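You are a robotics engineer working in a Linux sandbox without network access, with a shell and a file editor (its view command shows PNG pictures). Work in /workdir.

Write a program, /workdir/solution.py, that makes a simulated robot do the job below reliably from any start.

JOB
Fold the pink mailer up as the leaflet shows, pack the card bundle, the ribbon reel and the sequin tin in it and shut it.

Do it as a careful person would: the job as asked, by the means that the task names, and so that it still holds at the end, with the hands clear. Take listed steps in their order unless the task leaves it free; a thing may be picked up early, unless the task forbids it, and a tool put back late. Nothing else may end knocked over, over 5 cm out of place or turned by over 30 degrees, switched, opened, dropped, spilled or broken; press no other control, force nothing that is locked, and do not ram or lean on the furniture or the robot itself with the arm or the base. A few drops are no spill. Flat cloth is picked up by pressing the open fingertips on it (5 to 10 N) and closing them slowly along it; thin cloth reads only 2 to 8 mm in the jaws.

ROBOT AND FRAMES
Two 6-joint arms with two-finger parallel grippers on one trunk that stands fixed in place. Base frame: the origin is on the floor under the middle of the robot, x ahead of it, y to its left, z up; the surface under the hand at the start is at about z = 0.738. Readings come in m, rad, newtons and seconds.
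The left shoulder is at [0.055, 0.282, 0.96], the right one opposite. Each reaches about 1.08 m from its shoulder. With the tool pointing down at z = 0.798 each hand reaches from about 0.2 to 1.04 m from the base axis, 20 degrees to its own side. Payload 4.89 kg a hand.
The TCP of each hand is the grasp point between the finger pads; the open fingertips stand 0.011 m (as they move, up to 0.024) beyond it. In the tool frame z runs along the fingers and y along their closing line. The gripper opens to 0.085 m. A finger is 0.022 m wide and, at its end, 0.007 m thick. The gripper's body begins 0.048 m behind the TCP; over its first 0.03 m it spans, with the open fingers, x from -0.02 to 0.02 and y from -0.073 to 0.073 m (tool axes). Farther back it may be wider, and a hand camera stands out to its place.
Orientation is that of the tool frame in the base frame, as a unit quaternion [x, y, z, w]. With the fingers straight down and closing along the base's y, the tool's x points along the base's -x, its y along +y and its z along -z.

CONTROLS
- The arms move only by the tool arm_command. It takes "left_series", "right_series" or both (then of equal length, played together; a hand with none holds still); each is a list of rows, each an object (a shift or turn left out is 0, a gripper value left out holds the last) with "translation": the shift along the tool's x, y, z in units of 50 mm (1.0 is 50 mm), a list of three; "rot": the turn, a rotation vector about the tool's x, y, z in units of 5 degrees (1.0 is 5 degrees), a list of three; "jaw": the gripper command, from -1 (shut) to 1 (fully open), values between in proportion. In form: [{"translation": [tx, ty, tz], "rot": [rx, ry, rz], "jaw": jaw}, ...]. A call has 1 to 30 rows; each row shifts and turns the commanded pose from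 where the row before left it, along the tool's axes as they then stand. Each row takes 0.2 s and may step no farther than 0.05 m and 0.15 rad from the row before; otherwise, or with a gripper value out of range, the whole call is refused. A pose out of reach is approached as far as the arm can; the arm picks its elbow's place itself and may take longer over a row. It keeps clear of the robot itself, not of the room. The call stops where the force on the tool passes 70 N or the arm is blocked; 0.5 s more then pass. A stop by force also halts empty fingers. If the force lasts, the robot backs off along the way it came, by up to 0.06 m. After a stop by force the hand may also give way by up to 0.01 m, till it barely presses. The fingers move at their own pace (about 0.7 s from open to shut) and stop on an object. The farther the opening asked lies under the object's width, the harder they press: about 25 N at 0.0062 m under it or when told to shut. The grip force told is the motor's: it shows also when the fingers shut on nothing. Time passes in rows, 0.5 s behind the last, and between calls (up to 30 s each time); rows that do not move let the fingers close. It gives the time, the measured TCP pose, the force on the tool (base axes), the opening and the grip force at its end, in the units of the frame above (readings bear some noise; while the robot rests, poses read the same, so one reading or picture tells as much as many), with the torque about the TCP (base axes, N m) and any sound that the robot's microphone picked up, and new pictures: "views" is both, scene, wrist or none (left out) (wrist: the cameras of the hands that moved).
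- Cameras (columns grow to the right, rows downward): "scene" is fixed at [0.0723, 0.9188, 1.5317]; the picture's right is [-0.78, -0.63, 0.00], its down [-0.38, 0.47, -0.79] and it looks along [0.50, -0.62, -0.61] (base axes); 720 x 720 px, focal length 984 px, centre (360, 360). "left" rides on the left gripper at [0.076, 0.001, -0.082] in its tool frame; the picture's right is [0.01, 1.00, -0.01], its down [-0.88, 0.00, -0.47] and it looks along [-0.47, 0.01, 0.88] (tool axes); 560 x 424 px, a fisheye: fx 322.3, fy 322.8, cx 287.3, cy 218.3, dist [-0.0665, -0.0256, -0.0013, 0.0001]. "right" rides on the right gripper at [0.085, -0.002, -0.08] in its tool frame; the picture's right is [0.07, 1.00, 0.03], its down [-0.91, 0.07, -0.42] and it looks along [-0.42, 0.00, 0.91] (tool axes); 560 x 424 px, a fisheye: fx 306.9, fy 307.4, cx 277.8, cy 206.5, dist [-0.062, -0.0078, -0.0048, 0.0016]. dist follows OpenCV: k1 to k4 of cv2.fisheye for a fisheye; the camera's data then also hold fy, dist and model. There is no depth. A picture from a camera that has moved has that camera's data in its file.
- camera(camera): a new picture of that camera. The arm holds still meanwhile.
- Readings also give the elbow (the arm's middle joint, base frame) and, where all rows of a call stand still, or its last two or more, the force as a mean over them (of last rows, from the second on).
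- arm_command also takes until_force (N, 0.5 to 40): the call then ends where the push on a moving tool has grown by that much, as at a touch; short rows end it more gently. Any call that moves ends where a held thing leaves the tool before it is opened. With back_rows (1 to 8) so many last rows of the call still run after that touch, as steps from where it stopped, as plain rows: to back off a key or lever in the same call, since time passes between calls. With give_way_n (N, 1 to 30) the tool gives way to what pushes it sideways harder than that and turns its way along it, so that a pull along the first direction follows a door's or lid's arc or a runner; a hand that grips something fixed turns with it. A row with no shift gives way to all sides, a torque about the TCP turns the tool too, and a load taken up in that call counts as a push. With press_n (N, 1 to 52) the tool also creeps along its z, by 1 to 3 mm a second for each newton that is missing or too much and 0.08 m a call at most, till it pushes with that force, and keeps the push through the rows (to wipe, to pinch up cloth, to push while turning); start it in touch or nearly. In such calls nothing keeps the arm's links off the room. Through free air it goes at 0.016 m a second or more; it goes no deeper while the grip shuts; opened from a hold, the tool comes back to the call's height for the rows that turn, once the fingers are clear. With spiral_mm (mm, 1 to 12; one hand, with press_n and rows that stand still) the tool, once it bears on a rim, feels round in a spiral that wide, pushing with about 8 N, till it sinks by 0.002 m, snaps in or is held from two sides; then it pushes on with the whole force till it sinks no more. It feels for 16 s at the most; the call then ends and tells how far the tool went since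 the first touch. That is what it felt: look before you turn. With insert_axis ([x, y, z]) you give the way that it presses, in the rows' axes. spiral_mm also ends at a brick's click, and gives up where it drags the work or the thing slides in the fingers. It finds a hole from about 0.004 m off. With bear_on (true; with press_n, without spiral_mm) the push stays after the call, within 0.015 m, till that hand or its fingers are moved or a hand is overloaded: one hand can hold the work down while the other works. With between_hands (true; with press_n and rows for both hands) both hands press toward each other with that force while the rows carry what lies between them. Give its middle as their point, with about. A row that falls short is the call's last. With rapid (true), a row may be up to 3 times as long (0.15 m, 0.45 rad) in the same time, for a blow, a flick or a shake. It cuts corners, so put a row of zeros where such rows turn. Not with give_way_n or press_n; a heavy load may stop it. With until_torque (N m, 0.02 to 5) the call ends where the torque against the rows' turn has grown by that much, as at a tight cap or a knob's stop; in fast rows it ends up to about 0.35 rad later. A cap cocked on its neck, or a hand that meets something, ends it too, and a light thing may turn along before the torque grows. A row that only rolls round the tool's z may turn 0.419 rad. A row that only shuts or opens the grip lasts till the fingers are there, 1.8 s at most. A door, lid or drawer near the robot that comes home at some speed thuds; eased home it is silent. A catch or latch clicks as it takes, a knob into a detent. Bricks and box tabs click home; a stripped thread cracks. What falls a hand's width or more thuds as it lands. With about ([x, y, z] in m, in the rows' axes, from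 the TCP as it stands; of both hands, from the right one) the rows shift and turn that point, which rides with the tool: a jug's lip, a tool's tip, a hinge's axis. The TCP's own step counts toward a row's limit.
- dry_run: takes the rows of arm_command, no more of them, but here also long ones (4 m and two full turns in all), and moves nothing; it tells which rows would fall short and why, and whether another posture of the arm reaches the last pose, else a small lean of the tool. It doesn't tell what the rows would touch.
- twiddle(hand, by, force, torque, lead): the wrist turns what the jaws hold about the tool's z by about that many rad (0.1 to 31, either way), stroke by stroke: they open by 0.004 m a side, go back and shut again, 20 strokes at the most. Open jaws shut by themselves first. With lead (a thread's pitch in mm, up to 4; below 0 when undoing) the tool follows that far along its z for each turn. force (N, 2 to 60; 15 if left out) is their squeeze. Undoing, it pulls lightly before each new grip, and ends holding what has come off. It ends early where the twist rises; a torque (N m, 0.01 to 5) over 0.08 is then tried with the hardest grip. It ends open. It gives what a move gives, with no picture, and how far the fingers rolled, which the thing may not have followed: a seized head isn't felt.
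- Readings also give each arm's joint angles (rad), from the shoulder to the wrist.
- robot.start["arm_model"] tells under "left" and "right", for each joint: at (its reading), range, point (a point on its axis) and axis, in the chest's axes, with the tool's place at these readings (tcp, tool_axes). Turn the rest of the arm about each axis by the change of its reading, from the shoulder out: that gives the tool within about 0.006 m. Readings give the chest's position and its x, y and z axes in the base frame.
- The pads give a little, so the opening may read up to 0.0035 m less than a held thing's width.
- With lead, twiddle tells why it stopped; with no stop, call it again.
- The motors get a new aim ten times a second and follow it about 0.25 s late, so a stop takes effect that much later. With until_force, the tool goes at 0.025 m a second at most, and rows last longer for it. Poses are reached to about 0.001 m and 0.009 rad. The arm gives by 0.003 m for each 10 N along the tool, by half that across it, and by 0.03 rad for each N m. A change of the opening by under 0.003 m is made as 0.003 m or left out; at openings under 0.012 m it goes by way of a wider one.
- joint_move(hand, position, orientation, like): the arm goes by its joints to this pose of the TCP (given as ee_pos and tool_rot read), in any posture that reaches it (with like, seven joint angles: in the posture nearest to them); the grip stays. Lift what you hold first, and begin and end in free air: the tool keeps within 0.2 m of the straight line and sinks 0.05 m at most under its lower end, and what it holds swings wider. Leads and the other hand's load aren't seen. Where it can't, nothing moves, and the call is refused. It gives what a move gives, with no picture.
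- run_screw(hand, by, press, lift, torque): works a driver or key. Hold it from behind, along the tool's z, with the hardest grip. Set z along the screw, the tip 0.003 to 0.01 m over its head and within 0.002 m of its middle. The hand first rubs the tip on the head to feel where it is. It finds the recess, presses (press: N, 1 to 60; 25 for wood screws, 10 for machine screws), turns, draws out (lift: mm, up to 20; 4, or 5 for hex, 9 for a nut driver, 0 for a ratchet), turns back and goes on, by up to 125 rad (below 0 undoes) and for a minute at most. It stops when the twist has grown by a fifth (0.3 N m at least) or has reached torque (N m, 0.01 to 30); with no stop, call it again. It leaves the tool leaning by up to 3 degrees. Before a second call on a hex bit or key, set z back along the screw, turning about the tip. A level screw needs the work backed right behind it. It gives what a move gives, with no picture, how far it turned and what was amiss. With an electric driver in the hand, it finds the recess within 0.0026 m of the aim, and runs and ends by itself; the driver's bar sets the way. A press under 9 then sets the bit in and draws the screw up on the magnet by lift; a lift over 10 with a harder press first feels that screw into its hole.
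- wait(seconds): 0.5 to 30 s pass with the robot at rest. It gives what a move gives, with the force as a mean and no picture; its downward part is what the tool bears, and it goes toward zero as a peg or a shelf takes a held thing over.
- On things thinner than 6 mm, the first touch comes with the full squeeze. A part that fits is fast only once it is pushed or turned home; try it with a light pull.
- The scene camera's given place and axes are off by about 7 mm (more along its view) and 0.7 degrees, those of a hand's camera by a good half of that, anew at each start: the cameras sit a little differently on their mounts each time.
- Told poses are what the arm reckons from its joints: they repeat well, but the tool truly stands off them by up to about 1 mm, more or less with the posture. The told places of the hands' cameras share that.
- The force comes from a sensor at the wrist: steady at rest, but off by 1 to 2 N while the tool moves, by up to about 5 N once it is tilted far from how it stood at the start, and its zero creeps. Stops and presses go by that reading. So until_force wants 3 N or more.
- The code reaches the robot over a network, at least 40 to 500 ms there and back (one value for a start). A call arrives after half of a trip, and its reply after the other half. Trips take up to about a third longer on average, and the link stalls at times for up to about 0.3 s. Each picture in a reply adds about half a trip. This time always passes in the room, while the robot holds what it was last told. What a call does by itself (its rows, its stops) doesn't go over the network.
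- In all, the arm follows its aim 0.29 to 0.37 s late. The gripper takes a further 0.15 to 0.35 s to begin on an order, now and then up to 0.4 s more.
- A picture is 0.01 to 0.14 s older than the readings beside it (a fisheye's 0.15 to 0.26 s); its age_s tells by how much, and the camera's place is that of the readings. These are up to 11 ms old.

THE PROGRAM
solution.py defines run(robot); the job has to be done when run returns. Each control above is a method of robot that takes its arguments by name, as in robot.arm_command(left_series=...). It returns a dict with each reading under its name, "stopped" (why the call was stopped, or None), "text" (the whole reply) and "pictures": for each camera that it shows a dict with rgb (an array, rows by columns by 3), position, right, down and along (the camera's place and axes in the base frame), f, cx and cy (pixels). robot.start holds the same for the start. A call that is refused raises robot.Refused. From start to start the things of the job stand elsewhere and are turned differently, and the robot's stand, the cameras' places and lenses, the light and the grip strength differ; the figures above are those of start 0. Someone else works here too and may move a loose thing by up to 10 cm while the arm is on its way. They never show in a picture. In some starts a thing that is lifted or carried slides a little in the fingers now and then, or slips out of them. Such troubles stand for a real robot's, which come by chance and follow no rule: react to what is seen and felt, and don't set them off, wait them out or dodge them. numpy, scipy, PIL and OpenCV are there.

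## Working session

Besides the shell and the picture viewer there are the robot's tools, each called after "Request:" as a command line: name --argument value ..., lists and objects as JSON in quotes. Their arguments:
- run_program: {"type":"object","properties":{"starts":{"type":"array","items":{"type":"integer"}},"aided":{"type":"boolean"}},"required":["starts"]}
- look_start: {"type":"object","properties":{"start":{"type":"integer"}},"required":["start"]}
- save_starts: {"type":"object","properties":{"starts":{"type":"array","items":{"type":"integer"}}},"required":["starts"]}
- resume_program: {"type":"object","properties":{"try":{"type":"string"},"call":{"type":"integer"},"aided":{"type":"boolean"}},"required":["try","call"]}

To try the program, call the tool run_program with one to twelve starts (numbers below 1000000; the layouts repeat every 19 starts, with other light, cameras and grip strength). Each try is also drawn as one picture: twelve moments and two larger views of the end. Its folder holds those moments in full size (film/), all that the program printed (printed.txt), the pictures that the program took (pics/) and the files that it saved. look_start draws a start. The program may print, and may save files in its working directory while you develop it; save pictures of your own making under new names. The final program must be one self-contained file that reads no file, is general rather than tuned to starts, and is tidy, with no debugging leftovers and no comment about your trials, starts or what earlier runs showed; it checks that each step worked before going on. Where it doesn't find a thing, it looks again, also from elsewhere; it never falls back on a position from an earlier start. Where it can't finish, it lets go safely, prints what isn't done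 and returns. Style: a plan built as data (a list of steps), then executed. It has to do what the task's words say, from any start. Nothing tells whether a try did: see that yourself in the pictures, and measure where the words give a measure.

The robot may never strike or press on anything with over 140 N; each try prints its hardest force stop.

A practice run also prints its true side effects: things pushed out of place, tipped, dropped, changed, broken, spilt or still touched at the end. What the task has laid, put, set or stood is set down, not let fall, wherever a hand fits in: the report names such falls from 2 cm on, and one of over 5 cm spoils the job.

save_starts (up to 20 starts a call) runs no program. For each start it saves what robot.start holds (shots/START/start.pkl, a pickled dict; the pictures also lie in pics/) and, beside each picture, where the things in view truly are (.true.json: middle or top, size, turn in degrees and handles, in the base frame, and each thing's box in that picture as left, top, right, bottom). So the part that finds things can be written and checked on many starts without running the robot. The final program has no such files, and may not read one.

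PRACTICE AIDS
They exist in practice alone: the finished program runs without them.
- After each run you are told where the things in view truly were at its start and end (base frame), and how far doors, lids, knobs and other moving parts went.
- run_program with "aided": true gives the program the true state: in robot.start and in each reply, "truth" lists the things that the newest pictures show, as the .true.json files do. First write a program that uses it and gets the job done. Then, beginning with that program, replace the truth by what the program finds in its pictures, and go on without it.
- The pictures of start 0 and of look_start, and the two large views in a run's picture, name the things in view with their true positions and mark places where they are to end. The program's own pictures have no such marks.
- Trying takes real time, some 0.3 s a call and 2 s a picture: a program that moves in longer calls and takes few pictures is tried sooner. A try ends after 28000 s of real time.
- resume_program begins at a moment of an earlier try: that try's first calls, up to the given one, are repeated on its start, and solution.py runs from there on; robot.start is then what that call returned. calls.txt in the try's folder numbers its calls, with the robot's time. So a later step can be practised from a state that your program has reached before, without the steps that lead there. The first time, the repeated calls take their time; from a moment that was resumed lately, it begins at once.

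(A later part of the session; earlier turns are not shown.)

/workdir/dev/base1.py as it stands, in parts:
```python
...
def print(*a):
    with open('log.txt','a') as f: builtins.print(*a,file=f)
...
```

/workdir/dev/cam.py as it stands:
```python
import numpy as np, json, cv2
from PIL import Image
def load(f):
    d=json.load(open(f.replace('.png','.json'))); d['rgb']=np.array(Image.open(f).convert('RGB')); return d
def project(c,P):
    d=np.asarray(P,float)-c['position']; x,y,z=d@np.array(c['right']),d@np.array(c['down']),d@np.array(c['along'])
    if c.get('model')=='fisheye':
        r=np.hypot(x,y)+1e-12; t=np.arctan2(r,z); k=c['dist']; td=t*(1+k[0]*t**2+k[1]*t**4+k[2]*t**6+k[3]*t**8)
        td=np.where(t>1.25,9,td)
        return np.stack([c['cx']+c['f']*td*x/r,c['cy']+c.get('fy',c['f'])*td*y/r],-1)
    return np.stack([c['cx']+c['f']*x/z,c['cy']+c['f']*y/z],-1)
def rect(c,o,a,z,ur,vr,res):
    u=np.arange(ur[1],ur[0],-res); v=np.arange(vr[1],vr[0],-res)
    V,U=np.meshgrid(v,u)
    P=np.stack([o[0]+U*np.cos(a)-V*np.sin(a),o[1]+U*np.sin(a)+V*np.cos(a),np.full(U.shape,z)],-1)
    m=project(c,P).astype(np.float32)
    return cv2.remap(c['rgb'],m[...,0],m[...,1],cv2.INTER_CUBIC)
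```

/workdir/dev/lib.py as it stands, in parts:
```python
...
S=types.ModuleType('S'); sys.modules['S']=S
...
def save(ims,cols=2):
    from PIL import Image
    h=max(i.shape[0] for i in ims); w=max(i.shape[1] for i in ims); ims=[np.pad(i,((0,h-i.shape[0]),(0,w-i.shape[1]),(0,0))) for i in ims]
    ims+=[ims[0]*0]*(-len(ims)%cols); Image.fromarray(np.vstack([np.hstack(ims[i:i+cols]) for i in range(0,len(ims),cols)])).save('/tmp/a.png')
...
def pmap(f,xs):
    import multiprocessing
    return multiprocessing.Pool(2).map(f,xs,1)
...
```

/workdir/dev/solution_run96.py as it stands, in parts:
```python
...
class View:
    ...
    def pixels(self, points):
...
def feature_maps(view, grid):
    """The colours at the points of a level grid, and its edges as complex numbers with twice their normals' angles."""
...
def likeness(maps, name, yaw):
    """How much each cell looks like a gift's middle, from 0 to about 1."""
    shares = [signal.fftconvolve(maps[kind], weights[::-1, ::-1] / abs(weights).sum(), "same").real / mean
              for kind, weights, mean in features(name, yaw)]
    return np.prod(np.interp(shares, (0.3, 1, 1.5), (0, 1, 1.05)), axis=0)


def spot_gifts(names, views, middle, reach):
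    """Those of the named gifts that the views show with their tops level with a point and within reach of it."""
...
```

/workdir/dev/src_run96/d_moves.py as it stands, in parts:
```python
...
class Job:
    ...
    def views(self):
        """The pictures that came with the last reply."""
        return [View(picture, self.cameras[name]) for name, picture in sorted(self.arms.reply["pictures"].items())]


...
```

```bash
cd /workdir && dev/k '096_*' && ls runs/096_start262/pics | grep png | tail -n +95 | tr '\n' ' '; echo; sed -n 165,260p runs/096_start262/calls.txt | cut -c1-140; cat dev/lib.py; ls runs/096_start262
```

```text
175_scene.png 180_left.png 180_right.png 180_scene.png 182_right.png 183_right.png 184_right.png 185_right.png 186_right.png 188_left.png 188_right.png 188_scene.png 190_right.png 191_right.png 192_right.png 193_right.png 194_right.png 196_left.png 196_right.png 196_scene.png 198_right.png 199_right.png 200_right.png 201_right.png 202_right.png 204_left.png 204_right.png 204_scene.png 206_right.png 207_right.png 208_right.png 209_right.png 210_right.png 212_left.png 212_right.png 212_scene.png 214_right.png 215_right.png 216_right.png 217_right.png 218_right.png 220_left.png 220_right.png 220_scene.png 222_right.png 227_right.png 227_scene.png 232_left.png 232_right.png 232_scene.png 233_left.png 233_right.png 233_scene.png 240_left.png 240_right.png 240_scene.png 241_left.png 241_right.png 241_scene.png 248_left.png 248_right.png 248_scene.png 249_left.png 249_scene.png 252_right.png 252_scene.png 259_left.png 259_right.png 259_scene.png 260_left.png 260_right.png 260_scene.png 261_right.png 261_scene.png 264_left.png 264_scene.png 274_left.png 274_right.png 274_scene.png 
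165 527.8 s arm_command
166 538.0 s arm_command
167 539.5 s arm_command
168 541.2 s arm_command
169 543.0 s arm_command
170 544.7 s arm_command
171 546.4 s arm_command
172 549.4 s arm_command
173 552.5 s arm_command
174 562.5 s arm_command
175 564.1 s arm_command
176 565.7 s arm_command
177 567.5 s arm_command
178 569.2 s arm_command
179 570.7 s arm_command
180 573.7 s arm_command
181 576.7 s arm_command
182 586.8 s arm_command
183 588.3 s arm_command
184 589.9 s arm_command
185 591.6 s arm_command
186 593.3 s arm_command
187 594.9 s arm_command
188 597.9 s arm_command
189 600.9 s arm_command
190 611.0 s arm_command
191 612.5 s arm_command
192 614.1 s arm_command
193 615.8 s arm_command
194 617.5 s arm_command
195 619.0 s arm_command
196 622.0 s arm_command
197 625.0 s arm_command
198 633.3 s arm_command
199 635.0 s arm_command
200 637.4 s arm_command
201 638.4 s arm_command
202 640.5 s arm_command
203 645.3 s arm_command
204 650.6 s arm_command
205 651.9 s arm_command
206 653.3 s arm_command
207 656.0 s arm_command
208 660.0 s arm_command
209 664.8 s arm_command
210 668.3 s arm_command
211 670.2 s arm_command
212 674.6 s arm_command
213 681.4 s wait
214 683.1 s arm_command
215 684.7 s arm_command
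216 688.7 s arm_command
217 694.3 s arm_command
218 697.7 s arm_command
219 699.6 s arm_command
220 704.1 s arm_command
221 710.7 s wait
222 712.5 s arm_command
223 714.1 s arm_command
224 718.1 s arm_command
225 722.1 s arm_command
226 727.2 s arm_command
227 729.4 s arm_command
228 731.2 s arm_command
229 734.5 s arm_command
230 736.5 s arm_command
231 741.8 s arm_command
232 748.5 s wait
233 751.5 s arm_command
234 753.1 s arm_command
235 754.2 s arm_command
236 757.6 s arm_command
237 762.1 s arm_command
238 767.2 s arm_command
239 768.8 s arm_command
240 771.6 s arm_command
241 774.4 s arm_command
242 778.1 s arm_command
243 781.5 s arm_command
244 784.5 s arm_command
245 786.2 s arm_command
246 788.1 s arm_command
247 790.9 s arm_command
248 797.6 s wait
249 799.4 s arm_command
250 802.0 s arm_command
import os; os.environ["OPENBLAS_NUM_THREADS"]="1"
import sys,glob,json,types,pickle,numpy as np,cv2
sys.path.insert(0,'/workdir/dev')
import cam
S=types.ModuleType('S'); sys.modules['S']=S
exec(compile(''.join(open(f).read() for f in sorted(glob.glob('/workdir/src/*.py'))),'src','exec'),S.__dict__)
def truth(n):
    T={}
    for c in ['scene','left','right']:
        for t in json.load(open(f'/workdir/shots/{n}/pics/000_{c}.true.json'))['things']: T[t['name'].replace('pink mailer','').strip()]=t
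    return T
def true_mailer(n):
    T={}
    for k in (n%19,n%19+19,n): T.update(truth(k))
    m=T['']; a=m['yaw']+90
    for p,q in (('right wall top','left wall top'),('right outer wall','left outer wall')):
        if p in T and q in T: a=S.heading(np.subtract(T[q]['pivot'],T[p]['pivot']))-90; break
    H=2*np.linalg.norm(np.subtract(T['back wall']['centre'],T['back wall']['pivot']))
    Hs=[np.linalg.norm(np.subtract(T[sd+' wall top']['pivot'],T[sd+' outer wall']['pivot']))+0.0005 for sd in ('left','right') if sd+' wall top' in T and sd+' outer wall' in T]
    return S.Mailer(np.array(m['centre'])-[0,0,.0013],a,m['size'][0],m['size'][1],np.mean(Hs) if Hs else H)
def views(files,mounts=None):
    mounts=mounts if mounts is not None else {}
    return [S.View(cam.load(f),mounts.setdefault(f[:-4].split('_')[-1],mounts.get(f[:-4].split('_')[-1]) or S.Camera(cam.load(os.path.dirname(f)+'/000_'+f.split('_')[-1])))) for f in files],mounts
def top(v,m,ur,vr,res,z=0.0025):
    Vv,Uu=np.meshgrid(np.arange(vr[1],vr[0],-res),np.arange(ur[1],ur[0],-res))
    p=v.pixels(m.world(np.stack([Uu,Vv,Uu*0+z],-1))).astype(np.float32)
    return cv2.remap(v.picture['rgb'],p[...,0],p[...,1],cv2.INTER_CUBIC)
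def draw(v,m,k=2):
    im=cv2.resize(v.picture['rgb'],None,fx=k,fy=k,interpolation=cv2.INTER_CUBIC)
    for p in S.PANELS:
        o=m.world(m.folded(p,m.outline(p))); o=np.concatenate([np.linspace(a,b,8) for a,b in zip(o,np.roll(o,-1,0))])
        cv2.polylines(im,[(((v.pixels(o)+.5)*k-.5)*8).astype(np.int32)],True,(0,0,255),1,cv2.LINE_AA,3)
    for q in S.match_edges(m,v,.004)[1]: cv2.circle(im,tuple(int(x) for x in (q+.5)*k),1,(0,255,0),-1)
    return im
def save(ims,cols=2):
    from PIL import Image
    h=max(i.shape[0] for i in ims); w=max(i.shape[1] for i in ims); ims=[np.pad(i,((0,h-i.shape[0]),(0,w-i.shape[1]),(0,0))) for i in ims]
    ims+=[ims[0]*0]*(-len(ims)%cols); Image.fromarray(np.vstack([np.hstack(ims[i:i+cols]) for i in range(0,len(ims),cols)])).save('/tmp/a.png')
def diff(f,m): return f"d={np.round(m.local(f.origin)*1000,1)} yaw={f.yaw-m.yaw:.2f} LWH={np.round(1000*np.array([f.length-m.length,f.width-m.width,f.height-m.height]),1)}"
import base64,os
def seen(run):
    """[(record, true mailer with folds, files)] for each reply with pictures"""
    d=glob.glob(f'/workdir/runs/{run}')[0]; out=[]; ids=sorted({f.split('_')[0] for f in os.listdir(d+'/pics')},key=int)
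    names={S.FRONT:'front wall',S.BACK:'back wall',S.LID:'lid',S.TUCK:'tuck flap',**{(k,sd):h+' '+n for sd,h in S.HAND.items() for k,n in (('front ear','front ear'),('back ear','back ear'),('outer','outer wall'),('rim','wall top'),('inner','inner wall'),('wing','lid wing'))}}
    for i,l in enumerate(open(d+'/seen.txt')):
        r=pickle.loads(base64.b64decode(l)); T=r['T']; n=int(d.split('start')[1])%19; m=true_mailer(n); t=T['']; a=t['yaw']+90
        if 'right outer wall' in T and 'left outer wall' in T:
            b=S.heading(np.subtract(T['left outer wall']['pivot'],T['right outer wall']['pivot']))-90
            if abs(S.wrapped(b-a))<1: a+=S.wrapped(b-a)/2
        m.length,m.width=t['size'][:2]
        m.origin=np.array(t['centre'])-[0,0,.0013]; m.yaw=a; m.folds={p:T[k]['now'] for p,k in names.items() if k in T}
        out.append((r,m,sorted(glob.glob(f'{d}/pics/{ids[i+1]}_*.png'))))
    return out
if os.path.exists('/tmp/a.png'): os.remove('/tmp/a.png')
np.set_printoptions(suppress=True,linewidth=200)
def pmap(f,xs):
    return multiprocessing.Pool(2).map(f,xs,1)
def errs(f,m): return [*(m.local(f.origin)*1000),S.wrapped(f.yaw-m.yaw),*(1000*np.array([f.length-m.length,f.width-m.width,f.height-m.height]))]
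def surveyed(run):
    R=seen(run); vs,cams=views(sorted(glob.glob(f'/workdir/runs/{run}/pics/000_*.png')))
    f=S.search(S.Mailer(np.array([.6,0,.738]),0,.196,.121,.07),vs)
    vs=vs[:2]+views([x for r in R[:3] for x in r[2][:2]]+R[3][2],cams)[0]
    f,agree=S.fit_mailer(f,vs,(.025,.012,.005,.003),survey=True)
    return f,agree,vs,cams,R
def giftset():
    D=pickle.load(open('/workdir/dev/giftset.pkl','rb'))
    for d in D:
        d['m']=S.Mailer(**d['m'])
        for k,v in d['cams'].items(): c=S.Camera.__new__(S.Camera); vars(c).update(v); d['cams'][k]=c
    return D
def state(run,n=None):
    fs=sorted(glob.glob(f'/workdir/runs/{run}/state_*.txt'),key=lambda f:int(f.split('_')[-1][:-4]))
    ns={'Mailer':S.Mailer,'Gift':S.Gift,'Camera':S.Camera}; h=open('/workdir/dev/hooks.py').read(); exec(h[h.index('def thaw'):],ns)
    return ns['thaw'](pickle.loads(base64.b64decode(open(f'/workdir/runs/{run}/state_{n}.txt' if n else fs[0]).read())))
def model(r): return S.Mailer(**r['model'][2])
calls.txt
film
film.png
pics
printed.txt
solution.py
```

View /tmp/a.png

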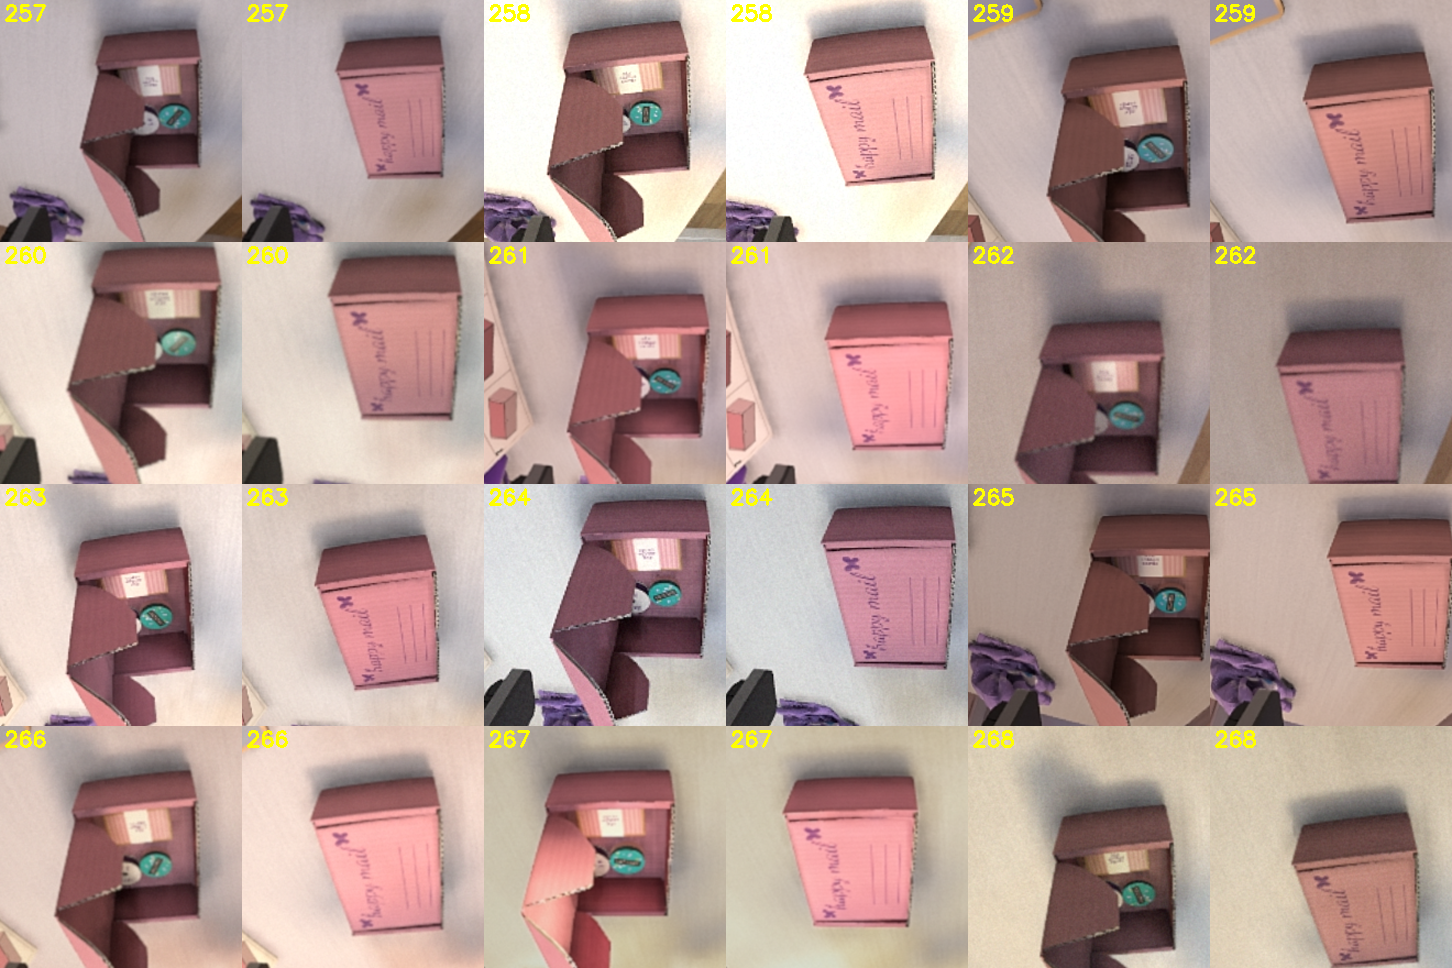

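```bash
cd /workdir && cat > /tmp/t.py <<'E'
import sys; sys.path.insert(0,'/workdir/dev')
from lib import *
d='/workdir/runs/096_start262/pics/'
ims=[]
for n in ('180_right','180_left','182_right','184_right','190_right','214_right','220_right','220_left','222_right'):
    im=cam.load(d+n+'.png')['rgb'].copy(); cv2.putText(im,n,(4,20),0,.7,(255,255,0),2); ims.append(im)
save(ims,3)
E
python3 /tmp/t.py; grep -n "def find_gifts" -A28 src/d_moves.py; grep -n "class View" -A62 src/c_vision.py; grep -n "class Camera" -A25 src/c_vision.py
```

```text
128:def find_gifts(job, views):
129-    """Looks all over the table for the gifts that are still to be packed. The next one must be found anew."""
130-    names = [name for name in GIFTS if name not in job.packed]
131-    table, found = job.mailer.origin[2], {}
132-    ahead = job.gifts[names[0]].top[0] if job.gifts else job.mailer.origin[0]
133-    for views in lookouts(job, views, (ahead, 0, table)):
134-        missing = [name for name in names if name not in found]
135-        found.update(spot_gifts(missing, views, (0.65, 0, table + TRAY + GIFT_HEIGHT), 0.48))
136-        if names[0] in found and len({**job.gifts, **found}) == len(GIFTS):
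137-            return job.gifts.update(found)
138-    raise Failed(f"the {next(name for name in names if name not in found)} is not to be seen")
139-
140-
141-def find_obstacles(job):
142-    """Looks down on both sides of the mailer, from the corners of a small square, for what is in the arms' way."""
143-    arms, origin, views = job.arms, job.mailer.origin, []
144-    poses = {side: view_pose(job, side, origin + (0.12, side * 0.44, 0), 0.6 * UP, side * V) for side in HAND}
145-    for back, inward in product((0, 0.04), repeat=2):
146-        arms.travel({side: [pose.shifted(-back * U - inward * side * V)] for side, pose in poses.items()}, rest=2, views="wrist")
147-        views.append(job.views())
148-    arms.obstacles = np.vstack([tall_points(of_hand, origin[2]) for of_hand in zip(*views)])
149-
150-
151-def survey(job):
152-    """Finds the blank and what stands near it, measures it and the cameras' mounts from all round, and finds the gifts."""
153-    job.mailer = find_mailer(job, job.mailer or Mailer(np.array([0.6, 0, TABLE]), 0, *USUAL_MAILER))
154-    views = job.views()[:2]
155-    find_obstacles(job)
156-    for number, poses in enumerate(zip(*(survey_poses(job, side) for side in HAND))):
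26:class View:
27-    """A picture, with maps of its colours. Red and blue are told against green."""
28-
29-    def __init__(self, picture, camera):
30-        self.picture, self.mount, rgb = picture, camera.mount, smoothed(picture)
31-        self.light = rgb.max(axis=2) / np.percentile(rgb.max(axis=2), 85)
32-        red, self.green, blue = np.moveaxis(np.log(rgb + 8) - camera.white, 2, 0)
33-        self.red, self.blue = red - self.green, blue - self.green
34-        self.pink = self.red + self.blue
35-        washed_out = (rgb[..., 0] > 245) & (rgb[..., 1] < 230) & (self.red > 0.04)
36-        card = ((self.red > 0.13) | washed_out) & (self.blue > -0.13) & (self.blue < 0.12 + 0.4 * self.red) & (self.light > 0.15)
37-        self.votes = np.where(card, 1.0, -1.0 * (self.light > BLACK))[::COARSE, ::COARSE].copy()
38-
39-    @property
40-    def placing(self):
41-        told = np.column_stack([self.picture[name] for name in ("right", "down", "along")])
42-        return self.picture["position"] + told @ self.mount[:3], told @ Rotation.from_rotvec(self.mount[3:]).as_matrix()
43-
44-    def pixels(self, points):
45-        lens, (eye, axes) = self.picture, self.placing
46-        rays = (points - eye) @ axes
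47-        across = np.hypot(rays[..., 0], rays[..., 1]) + 1e-9
48-        angle = np.minimum(np.arctan2(across, rays[..., 2]), 1.3)
49-        if lens.get("model") == "fisheye":
50-            radius = angle * np.polyval([*lens["dist"][::-1], 1], angle ** 2)
51-        else:
52-            radius = np.tan(angle)
53-        focal = lens["f"], lens.get("fy", lens["f"])
54-        return (radius / across)[..., None] * rays[..., :2] * focal + (lens["cx"], lens["cy"])
55-
56-    @staticmethod
57-    def sample(image, pixels):
58-        return ndimage.map_coordinates(image, [pixels[..., 1], pixels[..., 0]], order=1)
59-
60-
61-def rims(mailer):
62-    """Points round each panel, in the mailer's frame."""
63-    outlines = [mailer.folded(panel, mailer.outline(panel)) for panel in PANELS]
64-    return [np.linspace(corners, np.roll(corners, -1, axis=0), 3, endpoint=False, axis=1).reshape(-1, 3)
65-            for corners in outlines]
66-
67-
68-def covered_votes(mailer, views, outlines=None):
69-    """The votes of the pixels where the mailer would show."""
70-    outlines, votes = outlines or rims(mailer), [[]]
71-    points, ends = mailer.world(np.vstack(outlines)), np.cumsum([0] + [len(outline) for outline in outlines])
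72-    for view in views:
73-        pixels, covered = (view.pixels(points) * 16 / COARSE).astype(np.int32), np.zeros(view.votes.shape, np.uint8)
74-        for first, last in zip(ends, ends[1:]):
75-            cv2.fillPoly(covered, [pixels[first:last]], 1, shift=4)
76-        votes.append(view.votes[covered.view(bool)])
77-    return np.concatenate(votes)
78-
79-
80-def overlap(mailer, views, outlines=None):
81-    """By how much the pink pixels outnumber the others where the mailer would show."""
82-    return covered_votes(mailer, views, outlines).sum()
83-
84-
85-def purity(mailer, views):
86-    """The share of pink pixels where the mailer would show."""
87-    votes = covered_votes(mailer, views)
88-    return (votes > 0).sum() / (1 + np.count_nonzero(votes))
9:class Camera:
10-    """What is learnt about a camera: the table's tint in its pictures, and how it sits off its told place."""
11-
12-    def __init__(self, picture):
13-        self.mount = np.zeros(6)    # a shift and a turn in the camera's axes
14-        log = np.log(smoothed(picture) + 8).reshape(-1, 3)
15-        tints = (log - log[:, 1:2])[log[:, 1] > np.percentile(log[:, 1], 60)]
16-        self.white = np.median(tints, axis=0)
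17-        for _ in range(3):
18-            off = abs(tints - self.white).max(axis=1)
19-            self.white = np.median(tints[off <= np.median(off)], axis=0)
20-
21-
22-def smoothed(picture):
23-    return cv2.GaussianBlur(np.asarray(picture["rgb"], np.float32), (0, 0), 0.7)
24-
25-
26-class View:
27-    """A picture, with maps of its colours. Red and blue are told against green."""
28-
29-    def __init__(self, picture, camera):
30-        self.picture, self.mount, rgb = picture, camera.mount, smoothed(picture)
31-        self.light = rgb.max(axis=2) / np.percentile(rgb.max(axis=2), 85)
32-        red, self.green, blue = np.moveaxis(np.log(rgb + 8) - camera.white, 2, 0)
33-        self.red, self.blue = red - self.green, blue - self.green
34-        self.pink = self.red + self.blue
```

View /tmp/a.png

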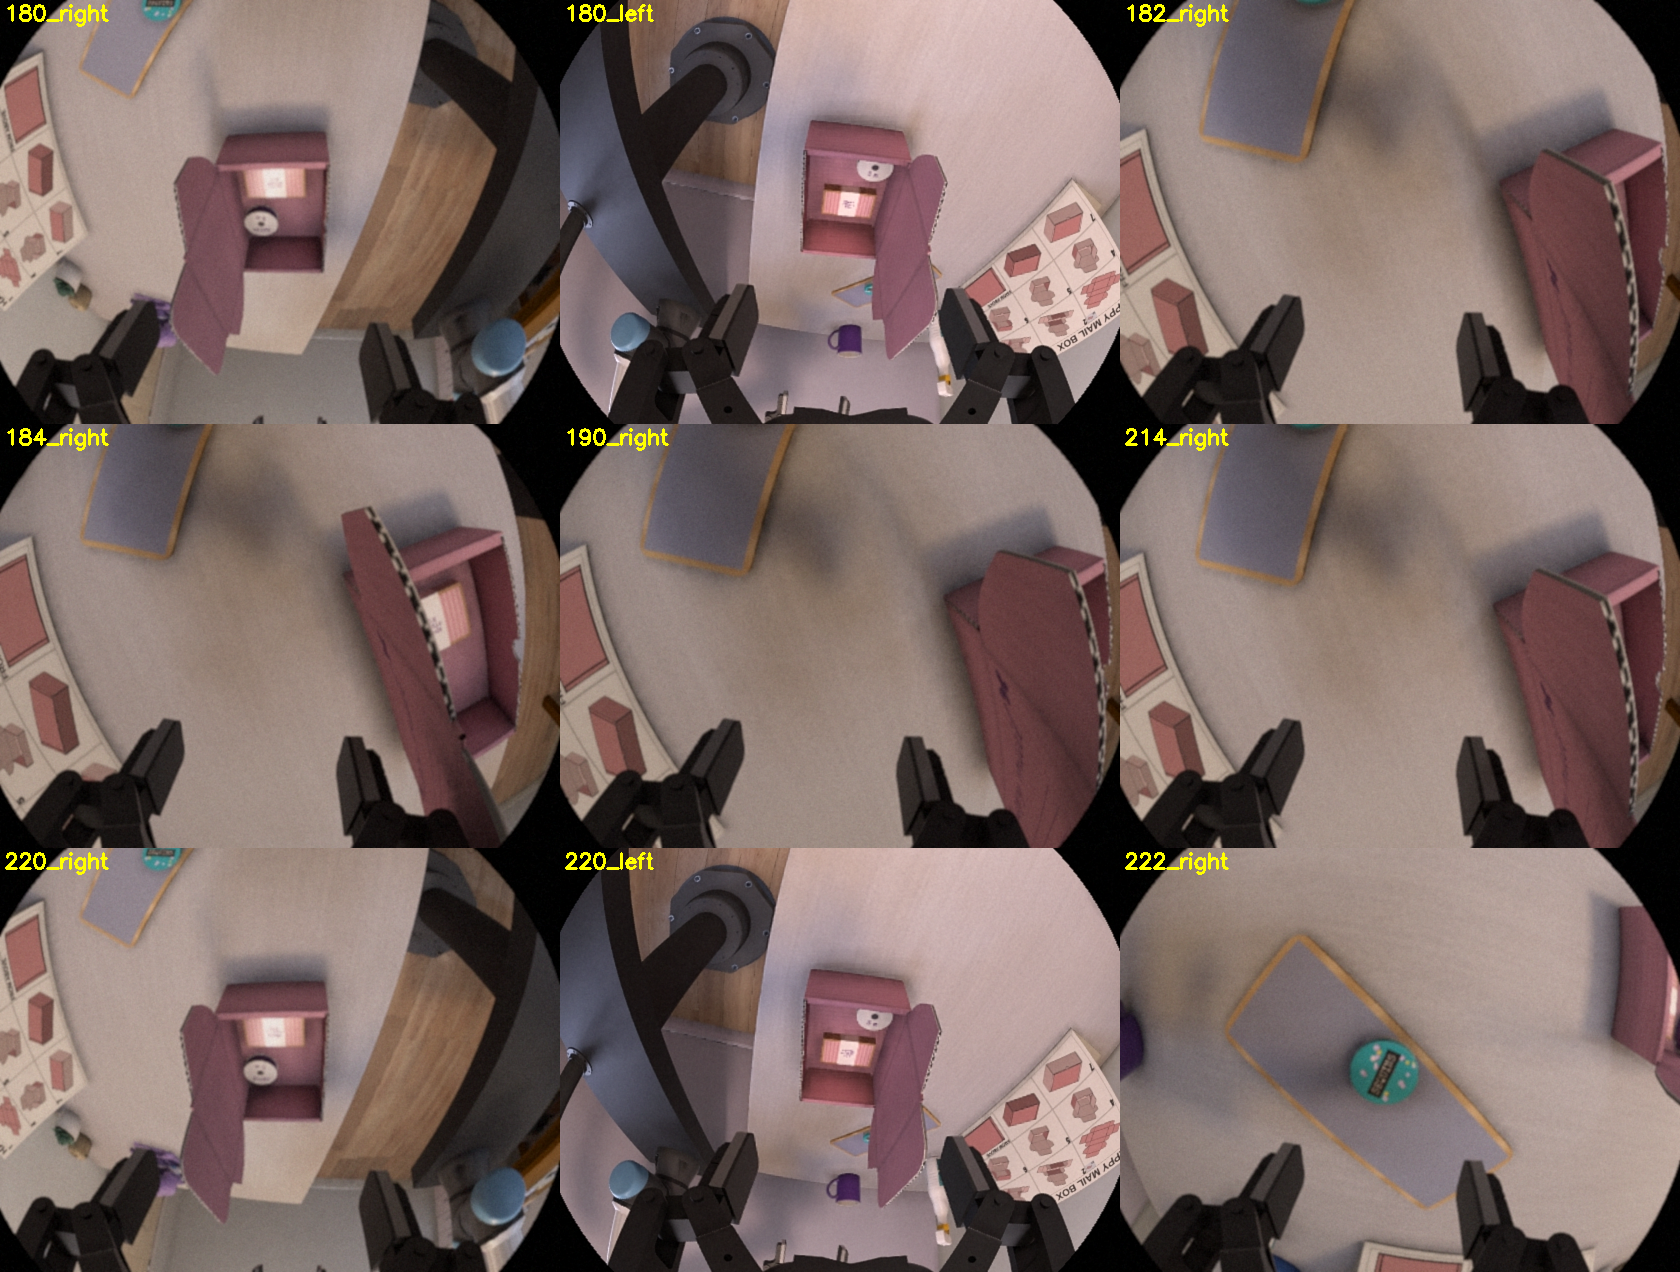

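```bash
cd /workdir && cat > /tmp/t.py <<'E'
import sys; sys.path.insert(0,'/workdir/dev')
from lib import *
d='/workdir/runs/096_start262/pics/'
ims=[]
z=0.738+S.TRAY+S.GIFT_HEIGHT
grid=np.array((0.65,0,z))+np.dstack(np.mgrid[-.48:.48:S.CELL,-.48:.48:S.CELL,:1])
for n in ('012','155','168','180','188','196','204','212','220'):
    vs,_=views([d+n+'_'+c+'.png' for c in ('left','right','scene')])
    out=[]
    for c,v in zip('LRS',vs):
        m=S.feature_maps(v,grid)
        sc=cv2.blur(cv2.dilate(S.likeness(m,S.TIN,0),np.ones((3,3))),(3,3))
        r,cc=np.unravel_index(sc.argmax(),sc.shape)
        out.append(f"{c} {sc.max():.2f} {grid[r,cc][:2].round(3)}")
        if n in('180','220') and c=='S':
            im=v.picture['rgb'].copy(); p=v.pixels(grid[r,cc]); cv2.circle(im,tuple(int(x) for x in p),25,(255,0,0),1); ims.append(im)
    print(n,out,S.spot_gifts([S.TIN],vs,(0.65,0,z),.48))
save(ims,2)
E
python3 /tmp/t.py; grep -n "def lookouts" -A16 src/d_moves.py; sed -n 151,260p src/d_moves.py; cat src/h_plan.py
```

```text
012 ['L 1.07 [ 0.616 -0.184]', 'R 0.54 [ 0.618 -0.196]', 'S 0.43 [ 0.668 -0.004]'] {'sequin tin': Gift(name='sequin tin', top=array([ 0.616, -0.19 ,  0.761]), length=0.046, width=0.046, yaw=None)}
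155 ['L 0.05 [ 0.59  -0.182]', 'R 0.51 [ 0.618 -0.196]', 'S 0.41 [ 0.668 -0.004]'] {'sequin tin': Gift(name='sequin tin', top=array([ 0.618, -0.196,  0.761]), length=0.046, width=0.046, yaw=None)}
168 ['L 0.05 [ 0.59  -0.182]', 'R 0.48 [ 0.618 -0.196]', 'S 0.52 [ 0.672 -0.002]'] {'sequin tin': Gift(name='sequin tin', top=array([ 0.672, -0.002,  0.761]), length=0.046, width=0.046, yaw=None)}
180 ['L 0.03 [ 0.59 -0.18]', 'R 0.36 [ 0.618 -0.196]', 'S 0.42 [ 0.668 -0.004]'] {'sequin tin': Gift(name='sequin tin', top=array([ 0.668, -0.004,  0.761]), length=0.046, width=0.046, yaw=None)}
188 ['L 0.00 [ 0.588 -0.18 ]', 'R 0.42 [ 0.618 -0.196]', 'S 0.46 [ 0.616 -0.206]'] {'sequin tin': Gift(name='sequin tin', top=array([ 0.616, -0.206,  0.761]), length=0.046, width=0.046, yaw=None)}
196 ['L 0.01 [ 0.59  -0.186]', 'R 0.38 [ 0.618 -0.196]', 'S 0.46 [0.676 0.   ]'] {'sequin tin': Gift(name='sequin tin', top=array([0.676, 0.   , 0.761]), length=0.046, width=0.046, yaw=None)}
204 ['L 0.00 [ 0.17 -0.48]', 'R 0.41 [ 0.618 -0.196]', 'S 0.47 [0.672 0.   ]'] {'sequin tin': Gift(name='sequin tin', top=array([0.672, 0.   , 0.761]), length=0.046, width=0.046, yaw=None)}
212 ['L 0.00 [ 0.588 -0.18 ]', 'R 0.35 [ 0.616 -0.196]', 'S 0.48 [ 0.664 -0.002]'] {'sequin tin': Gift(name='sequin tin', top=array([ 0.664, -0.002,  0.761]), length=0.046, width=0.046, yaw=None)}
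220 ['L 0.02 [ 0.588 -0.182]', 'R 0.45 [ 0.618 -0.196]', 'S 0.45 [0.672 0.   ]'] {'sequin tin': Gift(name='sequin tin', top=array([ 0.618, -0.196,  0.761]), length=0.046, width=0.046, yaw=None)}
108:def lookouts(job, views, spot):
109-    """Gives these views, and then others from high over the table, first as far ahead as a spot on it."""
110-    yield views
111-    for farther, aside in ((0, 0.2), (-0.17, 0.16), (0.2, 0.16), (0, 0.28)):
112-        ahead = np.clip(spot[0] + farther, 0.4, 0.95)
113-        poses = {side: view_pose(job, side, np.array([ahead, side * aside, spot[2]]), 0.46 * UP - 0.07 * U, -U) for side in HAND}
114-        job.arms.travel({side: [job.arms.within_reach(side, aim.shifted(UP * max(0, spot[2] + 0.3 - aim.at[2]))), poses[side]]
115-                         for side, aim in job.arms.aim.items()}, rest=2, views="both")
116-        yield job.views()
117-
118-
119-def find_mailer(job, model):
120-    """Looks all over the table for a mailer that is folded about as this model is."""
121-    for views in lookouts(job, job.views(), model.origin):
122-        found = search(model, views)
123-        if overlap(found, views) > 1500:
124-            return found
def survey(job):
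    """Finds the blank and what stands near it, measures it and the cameras' mounts from all round, and finds the gifts."""
    job.mailer = find_mailer(job, job.mailer or Mailer(np.array([0.6, 0, TABLE]), 0, *USUAL_MAILER))
    views = job.views()[:2]
    find_obstacles(job)
    for number, poses in enumerate(zip(*(survey_poses(job, side) for side in HAND))):
        job.arms.travel({side: [pose] for side, pose in zip(HAND, poses)}, rest=2, views="wrist" if number < 3 else "both")
        views += job.views()
    mailer, agreeing = fit_mailer(job.mailer, views, (0.025, 0.012, 0.005, 0.003), survey=True)
    if agreeing < 1400:
        for camera in job.cameras.values():
            camera.mount[:] = 0
        raise Failed("the views of the blank do not agree")
    job.mailer = mailer
    find_gifts(job, views)
    job.gift_side = LEFT if job.gifts[BUNDLE].top[1] > mailer.origin[1] else RIGHT


def review(job, worked=()):
    """Takes the hands away and measures where the mailer is now and how its panels stand."""
    job.lost = True
    for _ in range(3):
        withdraw(job)
        found = measure(job.mailer, job.views(), worked)
        job.mailer = found or find_mailer(job, job.mailer)
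        if found:
            job.lost = False
            return
    raise Failed("the mailer does not look as it should")


# ---------------------------------------------------------------- the plan

class Step(NamedTuple):
    what: str
    act: Callable
    args: tuple = ()
    folds: dict = {}    # {panel: (the angle at which it should rest afterward, the least that will do)}


def ears(side):
    return {(kind, side): (88, 70) for kind in ("back ear", "front ear")}


PLAN = [
    Step("find and measure the blank and the gifts", survey),
    Step("lay the blank where its back wall is in reach", place_blank),
    Step("raise the back wall", raise_back_wall, (), {BACK: (75, 55)}),
    Step("slide the mailer to where its other walls are in reach", place_for_walls),
    Step("raise the front wall", raise_front_wall, (), {FRONT: (72, 55)}),
    Step("fold the left ears in", fold_ears, (LEFT,), ears(LEFT)),
    Step("fold the right ears in", fold_ears, (RIGHT,), ears(RIGHT)),
    Step("raise the left side wall", raise_side_wall, (LEFT,), {("outer", LEFT): (52, 38)}),
    Step("raise the right side wall", raise_side_wall, (RIGHT,), {("outer", RIGHT): (52, 38)}),
    Step("roll the right side wall over", roll_side_wall, (RIGHT,), {("outer", RIGHT): (90, 70)}),
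    Step("roll the left side wall over", roll_side_wall, (LEFT,), {("outer", LEFT): (90, 70)}),
    Step("slide the mailer to where its lid is in reach", place_for_lid),
    Step("pack the card bundle", pack, (BUNDLE,)),
    Step("pack the ribbon reel", pack, (REEL,)),
    Step("pack the sequin tin", pack, (TIN,)),
    Step("fold the lid's left wing", fold_wing, (LEFT,), {("wing", LEFT): (95, 85)}),
    Step("fold the lid's right wing", fold_wing, (RIGHT,), {("wing", RIGHT): (95, 85)}),
    Step("fold the tuck flap", fold_tuck, (), {TUCK: (50, 33)}),
    Step("shut the lid", shut_lid, (), {LID: (91, 88), TUCK: (90, 60)}),
]
ATTEMPTS = 6


def attempt(job, step):
    """Does a step once, and looks at what came of it. A mailer that cannot be made out is not touched."""
    if job.lost and step.act is not survey:
        review(job, list(step.folds))
    try:
        step.act(job, *step.args)
        job.mailer.folds.update({panel: usual for panel, (usual, _) in step.folds.items()})
    except Failed:
        let_go(job)
        raise
    finally:
        if job.mailer:
            review(job, list(step.folds))
    for panel, (_, least) in step.folds.items():
        if job.mailer.folds[panel] < least:
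            raise Failed(f"the {panel[0]} panel stands at only {job.mailer.folds[panel]:.0f} degrees")


def carry_out(job, step):
    """Gives whether a step got done."""
    for _ in range(ATTEMPTS):
        try:
            attempt(job, step)
            return True
        except Failed as trouble:
            print(f"Could not {step.what}: {trouble}")
    return False


def run(robot):
    job = Job(Arms(robot), {name: Camera(picture) for name, picture in robot.start["pictures"].items()})
    for number, step in enumerate(PLAN):
        if not carry_out(job, step):
            print("Not done: " + "; ".join(step.what for step in PLAN[number:]) + ".")
            return
    print("The mailer is folded, packed and shut.")
```

View /tmp/a.png

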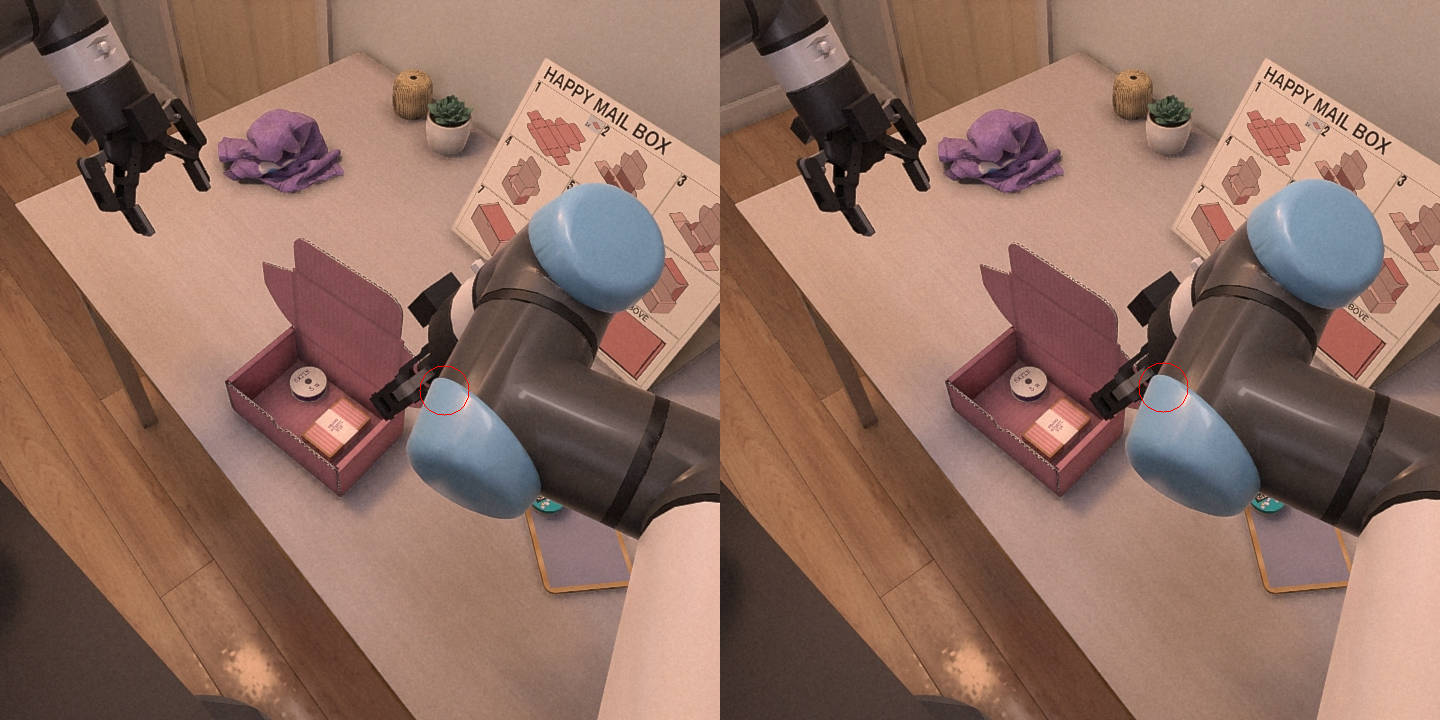

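```bash
cd /workdir && cat > /tmp/t.py <<'E'
import sys; sys.path.insert(0,'/workdir/dev')
from lib import *
z=0.738+S.TRAY+S.GIFT_HEIGHT
grid=np.array((0.65,0,z))+np.dstack(np.mgrid[-.48:.48:S.CELL,-.48:.48:S.CELL,:1])
def score(name,maps):
    yaws=range(0,180,15) if name==S.BUNDLE else [None]
    each=np.array([[cv2.blur(cv2.dilate(S.likeness(m,name,y or 0),np.ones((3,3))),(3,3)) for y in yaws] for m in maps],np.float32)
    return (each.max(0)+.1*each.sum(0)).max(0), each.max(1)
def one(d):
    P=d+'/pics/'
    ids=sorted({f.split('_')[0] for f in os.listdir(P)},key=int)
    has=lambda i:''.join(c[0] for c in ('left','right','scene') if os.path.exists(f'{P}{i}_{c}.png'))
    # reviews followed by a single wrist view
    rev=[i for i,j in zip(ids,ids[1:]) if has(i)=='lrs' and has(j) in('l','r') and int(i)>100]
    if len(rev)<3: return []
    sv=[i for i in ids if has(i) in('lr','lrs') and int(i)<=12][-3:]
    vs,_=views([f'{P}{i}_{c}.png' for i in sv for c in ('left','right')])
    maps=[S.feature_maps(v,grid) for v in vs]
    ref={}
    for n in S.GIFTS:
        sc,_=score(n,maps); ref[n]=grid[np.unravel_index(sc.argmax(),sc.shape)]
    out=[]
    for n,i in zip(S.GIFTS,rev[:3]):
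        vs,_=views([f'{P}{i}_{c}.png' for c in ('left','right','scene')])
        sc,each=score(n,[S.feature_maps(v,grid) for v in vs])
        near=np.linalg.norm(grid-ref[n],axis=2)<.04
        k=np.unravel_index((sc*~near).argmax(),sc.shape)
        out.append((d[14:],n,i,round(float(sc[near].max()),2),round(float(sc[k]),2),grid[k][:2].round(2).tolist(),'LRS'[each[:,k[0],k[1]].argmax()]))
    return out
ds=sorted(glob.glob('/workdir/runs/096_*')+glob.glob('/workdir/runs/086_*')+glob.glob('/workdir/runs/092_*'))
R=[x for r in pmap(one,ds) for x in r]
pickle.dump(R,open('/tmp/R.pkl','wb'))
for n in S.GIFTS:
    r=[x for x in R if x[1]==n]
    print(n,'true',sorted(x[3] for x in r)); print('   false',sorted((x[4],x[6]) for x in r)[-14:])
for x in R:
    if x[3]<.7 or x[4]>.4: print(x)
E
time python3 /tmp/t.py
```

```text
card bundle true [0.07, 0.34, 0.55, 0.56, 0.59, 0.6, 0.65, 0.72, 0.79, 0.8, 0.8, 0.87, 0.95, 0.97, 0.99, 1.1, 1.1, 1.22, 1.22, 1.24, 1.25, 1.29, 1.29, 1.32, 1.35, 1.35, 1.36, 1.36, 1.37, 1.37, 1.37, 1.37, 1.38, 1.47, 1.55]
   false [(0.09, 'L'), (0.09, 'S'), (0.1, 'L'), (0.14, 'S'), (0.16, 'L'), (0.17, 'L'), (0.21, 'R'), (0.23, 'L'), (0.3, 'L'), (0.78, 'L'), (0.93, 'S'), (1.16, 'R'), (1.17, 'R'), (1.37, 'S')]
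ribbon reel true [0.0, 0.0, 0.0, 0.0, 0.75, 1.08, 1.09, 1.12, 1.13, 1.14, 1.15, 1.15, 1.15, 1.15, 1.15, 1.16, 1.16, 1.16, 1.16, 1.16, 1.17, 1.17, 1.17, 1.17, 1.17, 1.17, 1.17, 1.17, 1.17, 1.18, 1.2, 1.21, 1.24, 1.27, 1.32]
   false [(0.0, 'S'), (0.0, 'S'), (0.0, 'S'), (0.0, 'S'), (0.01, 'L'), (0.42, 'S'), (0.8, 'S'), (0.83, 'S'), (0.94, 'R'), (1.06, 'S'), (1.17, 'R'), (1.17, 'S'), (1.17, 'S'), (1.18, 'R')]
sequin tin true [0.31, 0.4, 0.88, 0.98, 1.01, 1.03, 1.06, 1.08, 1.12, 1.12, 1.14, 1.15, 1.16, 1.16, 1.16, 1.17, 1.17, 1.18, 1.18, 1.18, 1.19, 1.19, 1.19, 1.2, 1.21, 1.21, 1.22, 1.25, 1.26, 1.26, 1.26, 1.27, 1.28, 1.31, 1.36]
   false [(0.3, 'S'), (0.33, 'S'), (0.41, 'S'), (0.41, 'S'), (0.43, 'L'), (0.44, 'S'), (0.46, 'S'), (0.46, 'S'), (0.6, 'S'), (0.6, 'S'), (0.96, 'S'), (1.14, 'R'), (1.15, 'S'), (1.15, 'S')]
('086_start233', 'card bundle', '182', 0.65, 0.0, [0.67, -0.04], 'L')
('086_start233', 'ribbon reel', '195', 1.17, 1.17, [0.73, -0.16], 'S')
('086_start233', 'sequin tin', '207', 1.18, 0.43, [1.02, -0.32], 'L')
('086_start235', 'ribbon reel', '188', 1.15, 0.42, [0.88, 0.09], 'S')
('086_start236', 'sequin tin', '192', 1.19, 0.41, [1.07, -0.44], 'S')
('086_start238', 'card bundle', '190', 0.34, 0.78, [0.57, -0.31], 'L')
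('086_start238', 'ribbon reel', '203', 1.27, 1.17, [0.47, -0.28], 'R')
('086_start240', 'sequin tin', '191', 1.28, 1.14, [0.79, -0.18], 'R')
('086_start244', 'ribbon reel', '190', 0.0, 1.18, [0.72, -0.13], 'R')
('086_start245', 'card bundle', '176', 0.55, 0.09, [0.63, -0.04], 'L')
('092_start237', 'card bundle', '200', 0.59, 0.93, [0.67, -0.14], 'S')
('092_start237', 'ribbon reel', '212', 1.08, 1.06, [0.6, -0.16], 'S')
('092_start248', 'card bundle', '173', 1.37, 1.37, [0.93, -0.14], 'S')
('092_start248', 'sequin tin', '199', 0.31, 0.6, [0.75, -0.23], 'S')
('092_start249', 'card bundle', '179', 1.37, 1.16, [0.89, -0.18], 'R')
('092_start252', 'ribbon reel', '182', 1.12, 1.17, [0.7, -0.15], 'S')
('092_start252', 'sequin tin', '194', 1.22, 0.96, [0.73, -0.21], 'S')
('092_start254', 'card bundle', '181', 0.07, 1.17, [0.8, 0.04], 'R')
('092_start254', 'ribbon reel', '193', 0.0, 0.94, [0.89, 0.08], 'R')
('092_start254', 'sequin tin', '205', 1.26, 0.46, [0.89, -0.23], 'S')
('092_start256', 'sequin tin', '211', 1.2, 0.41, [0.58, 0.33], 'S')
('096_start258', 'card bundle', '179', 0.56, 0.0, [0.61, -0.24], 'L')
('096_start261', 'ribbon reel', '199', 0.0, 0.83, [0.69, -0.12], 'S')
('096_start261', 'sequin tin', '211', 1.19, 1.15, [0.76, -0.08], 'S')
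('096_start262', 'sequin tin', '180', 0.4, 0.46, [0.67, -0.0], 'S')
('096_start265', 'sequin tin', '205', 1.26, 0.44, [0.92, 0.34], 'S')
('096_start266', 'sequin tin', '186', 1.31, 1.15, [0.84, -0.21], 'S')
('096_start267', 'card bundle', '159', 0.6, 0.0, [0.41, 0.4], 'S')
('096_start267', 'ribbon reel', '171', 0.0, 0.8, [0.84, -0.15], 'S')
('096_start268', 'sequin tin', '204', 1.08, 0.6, [0.52, 0.34], 'S')
real	2m27.063s
user	4m35.396s
sys	0m4.891s
```

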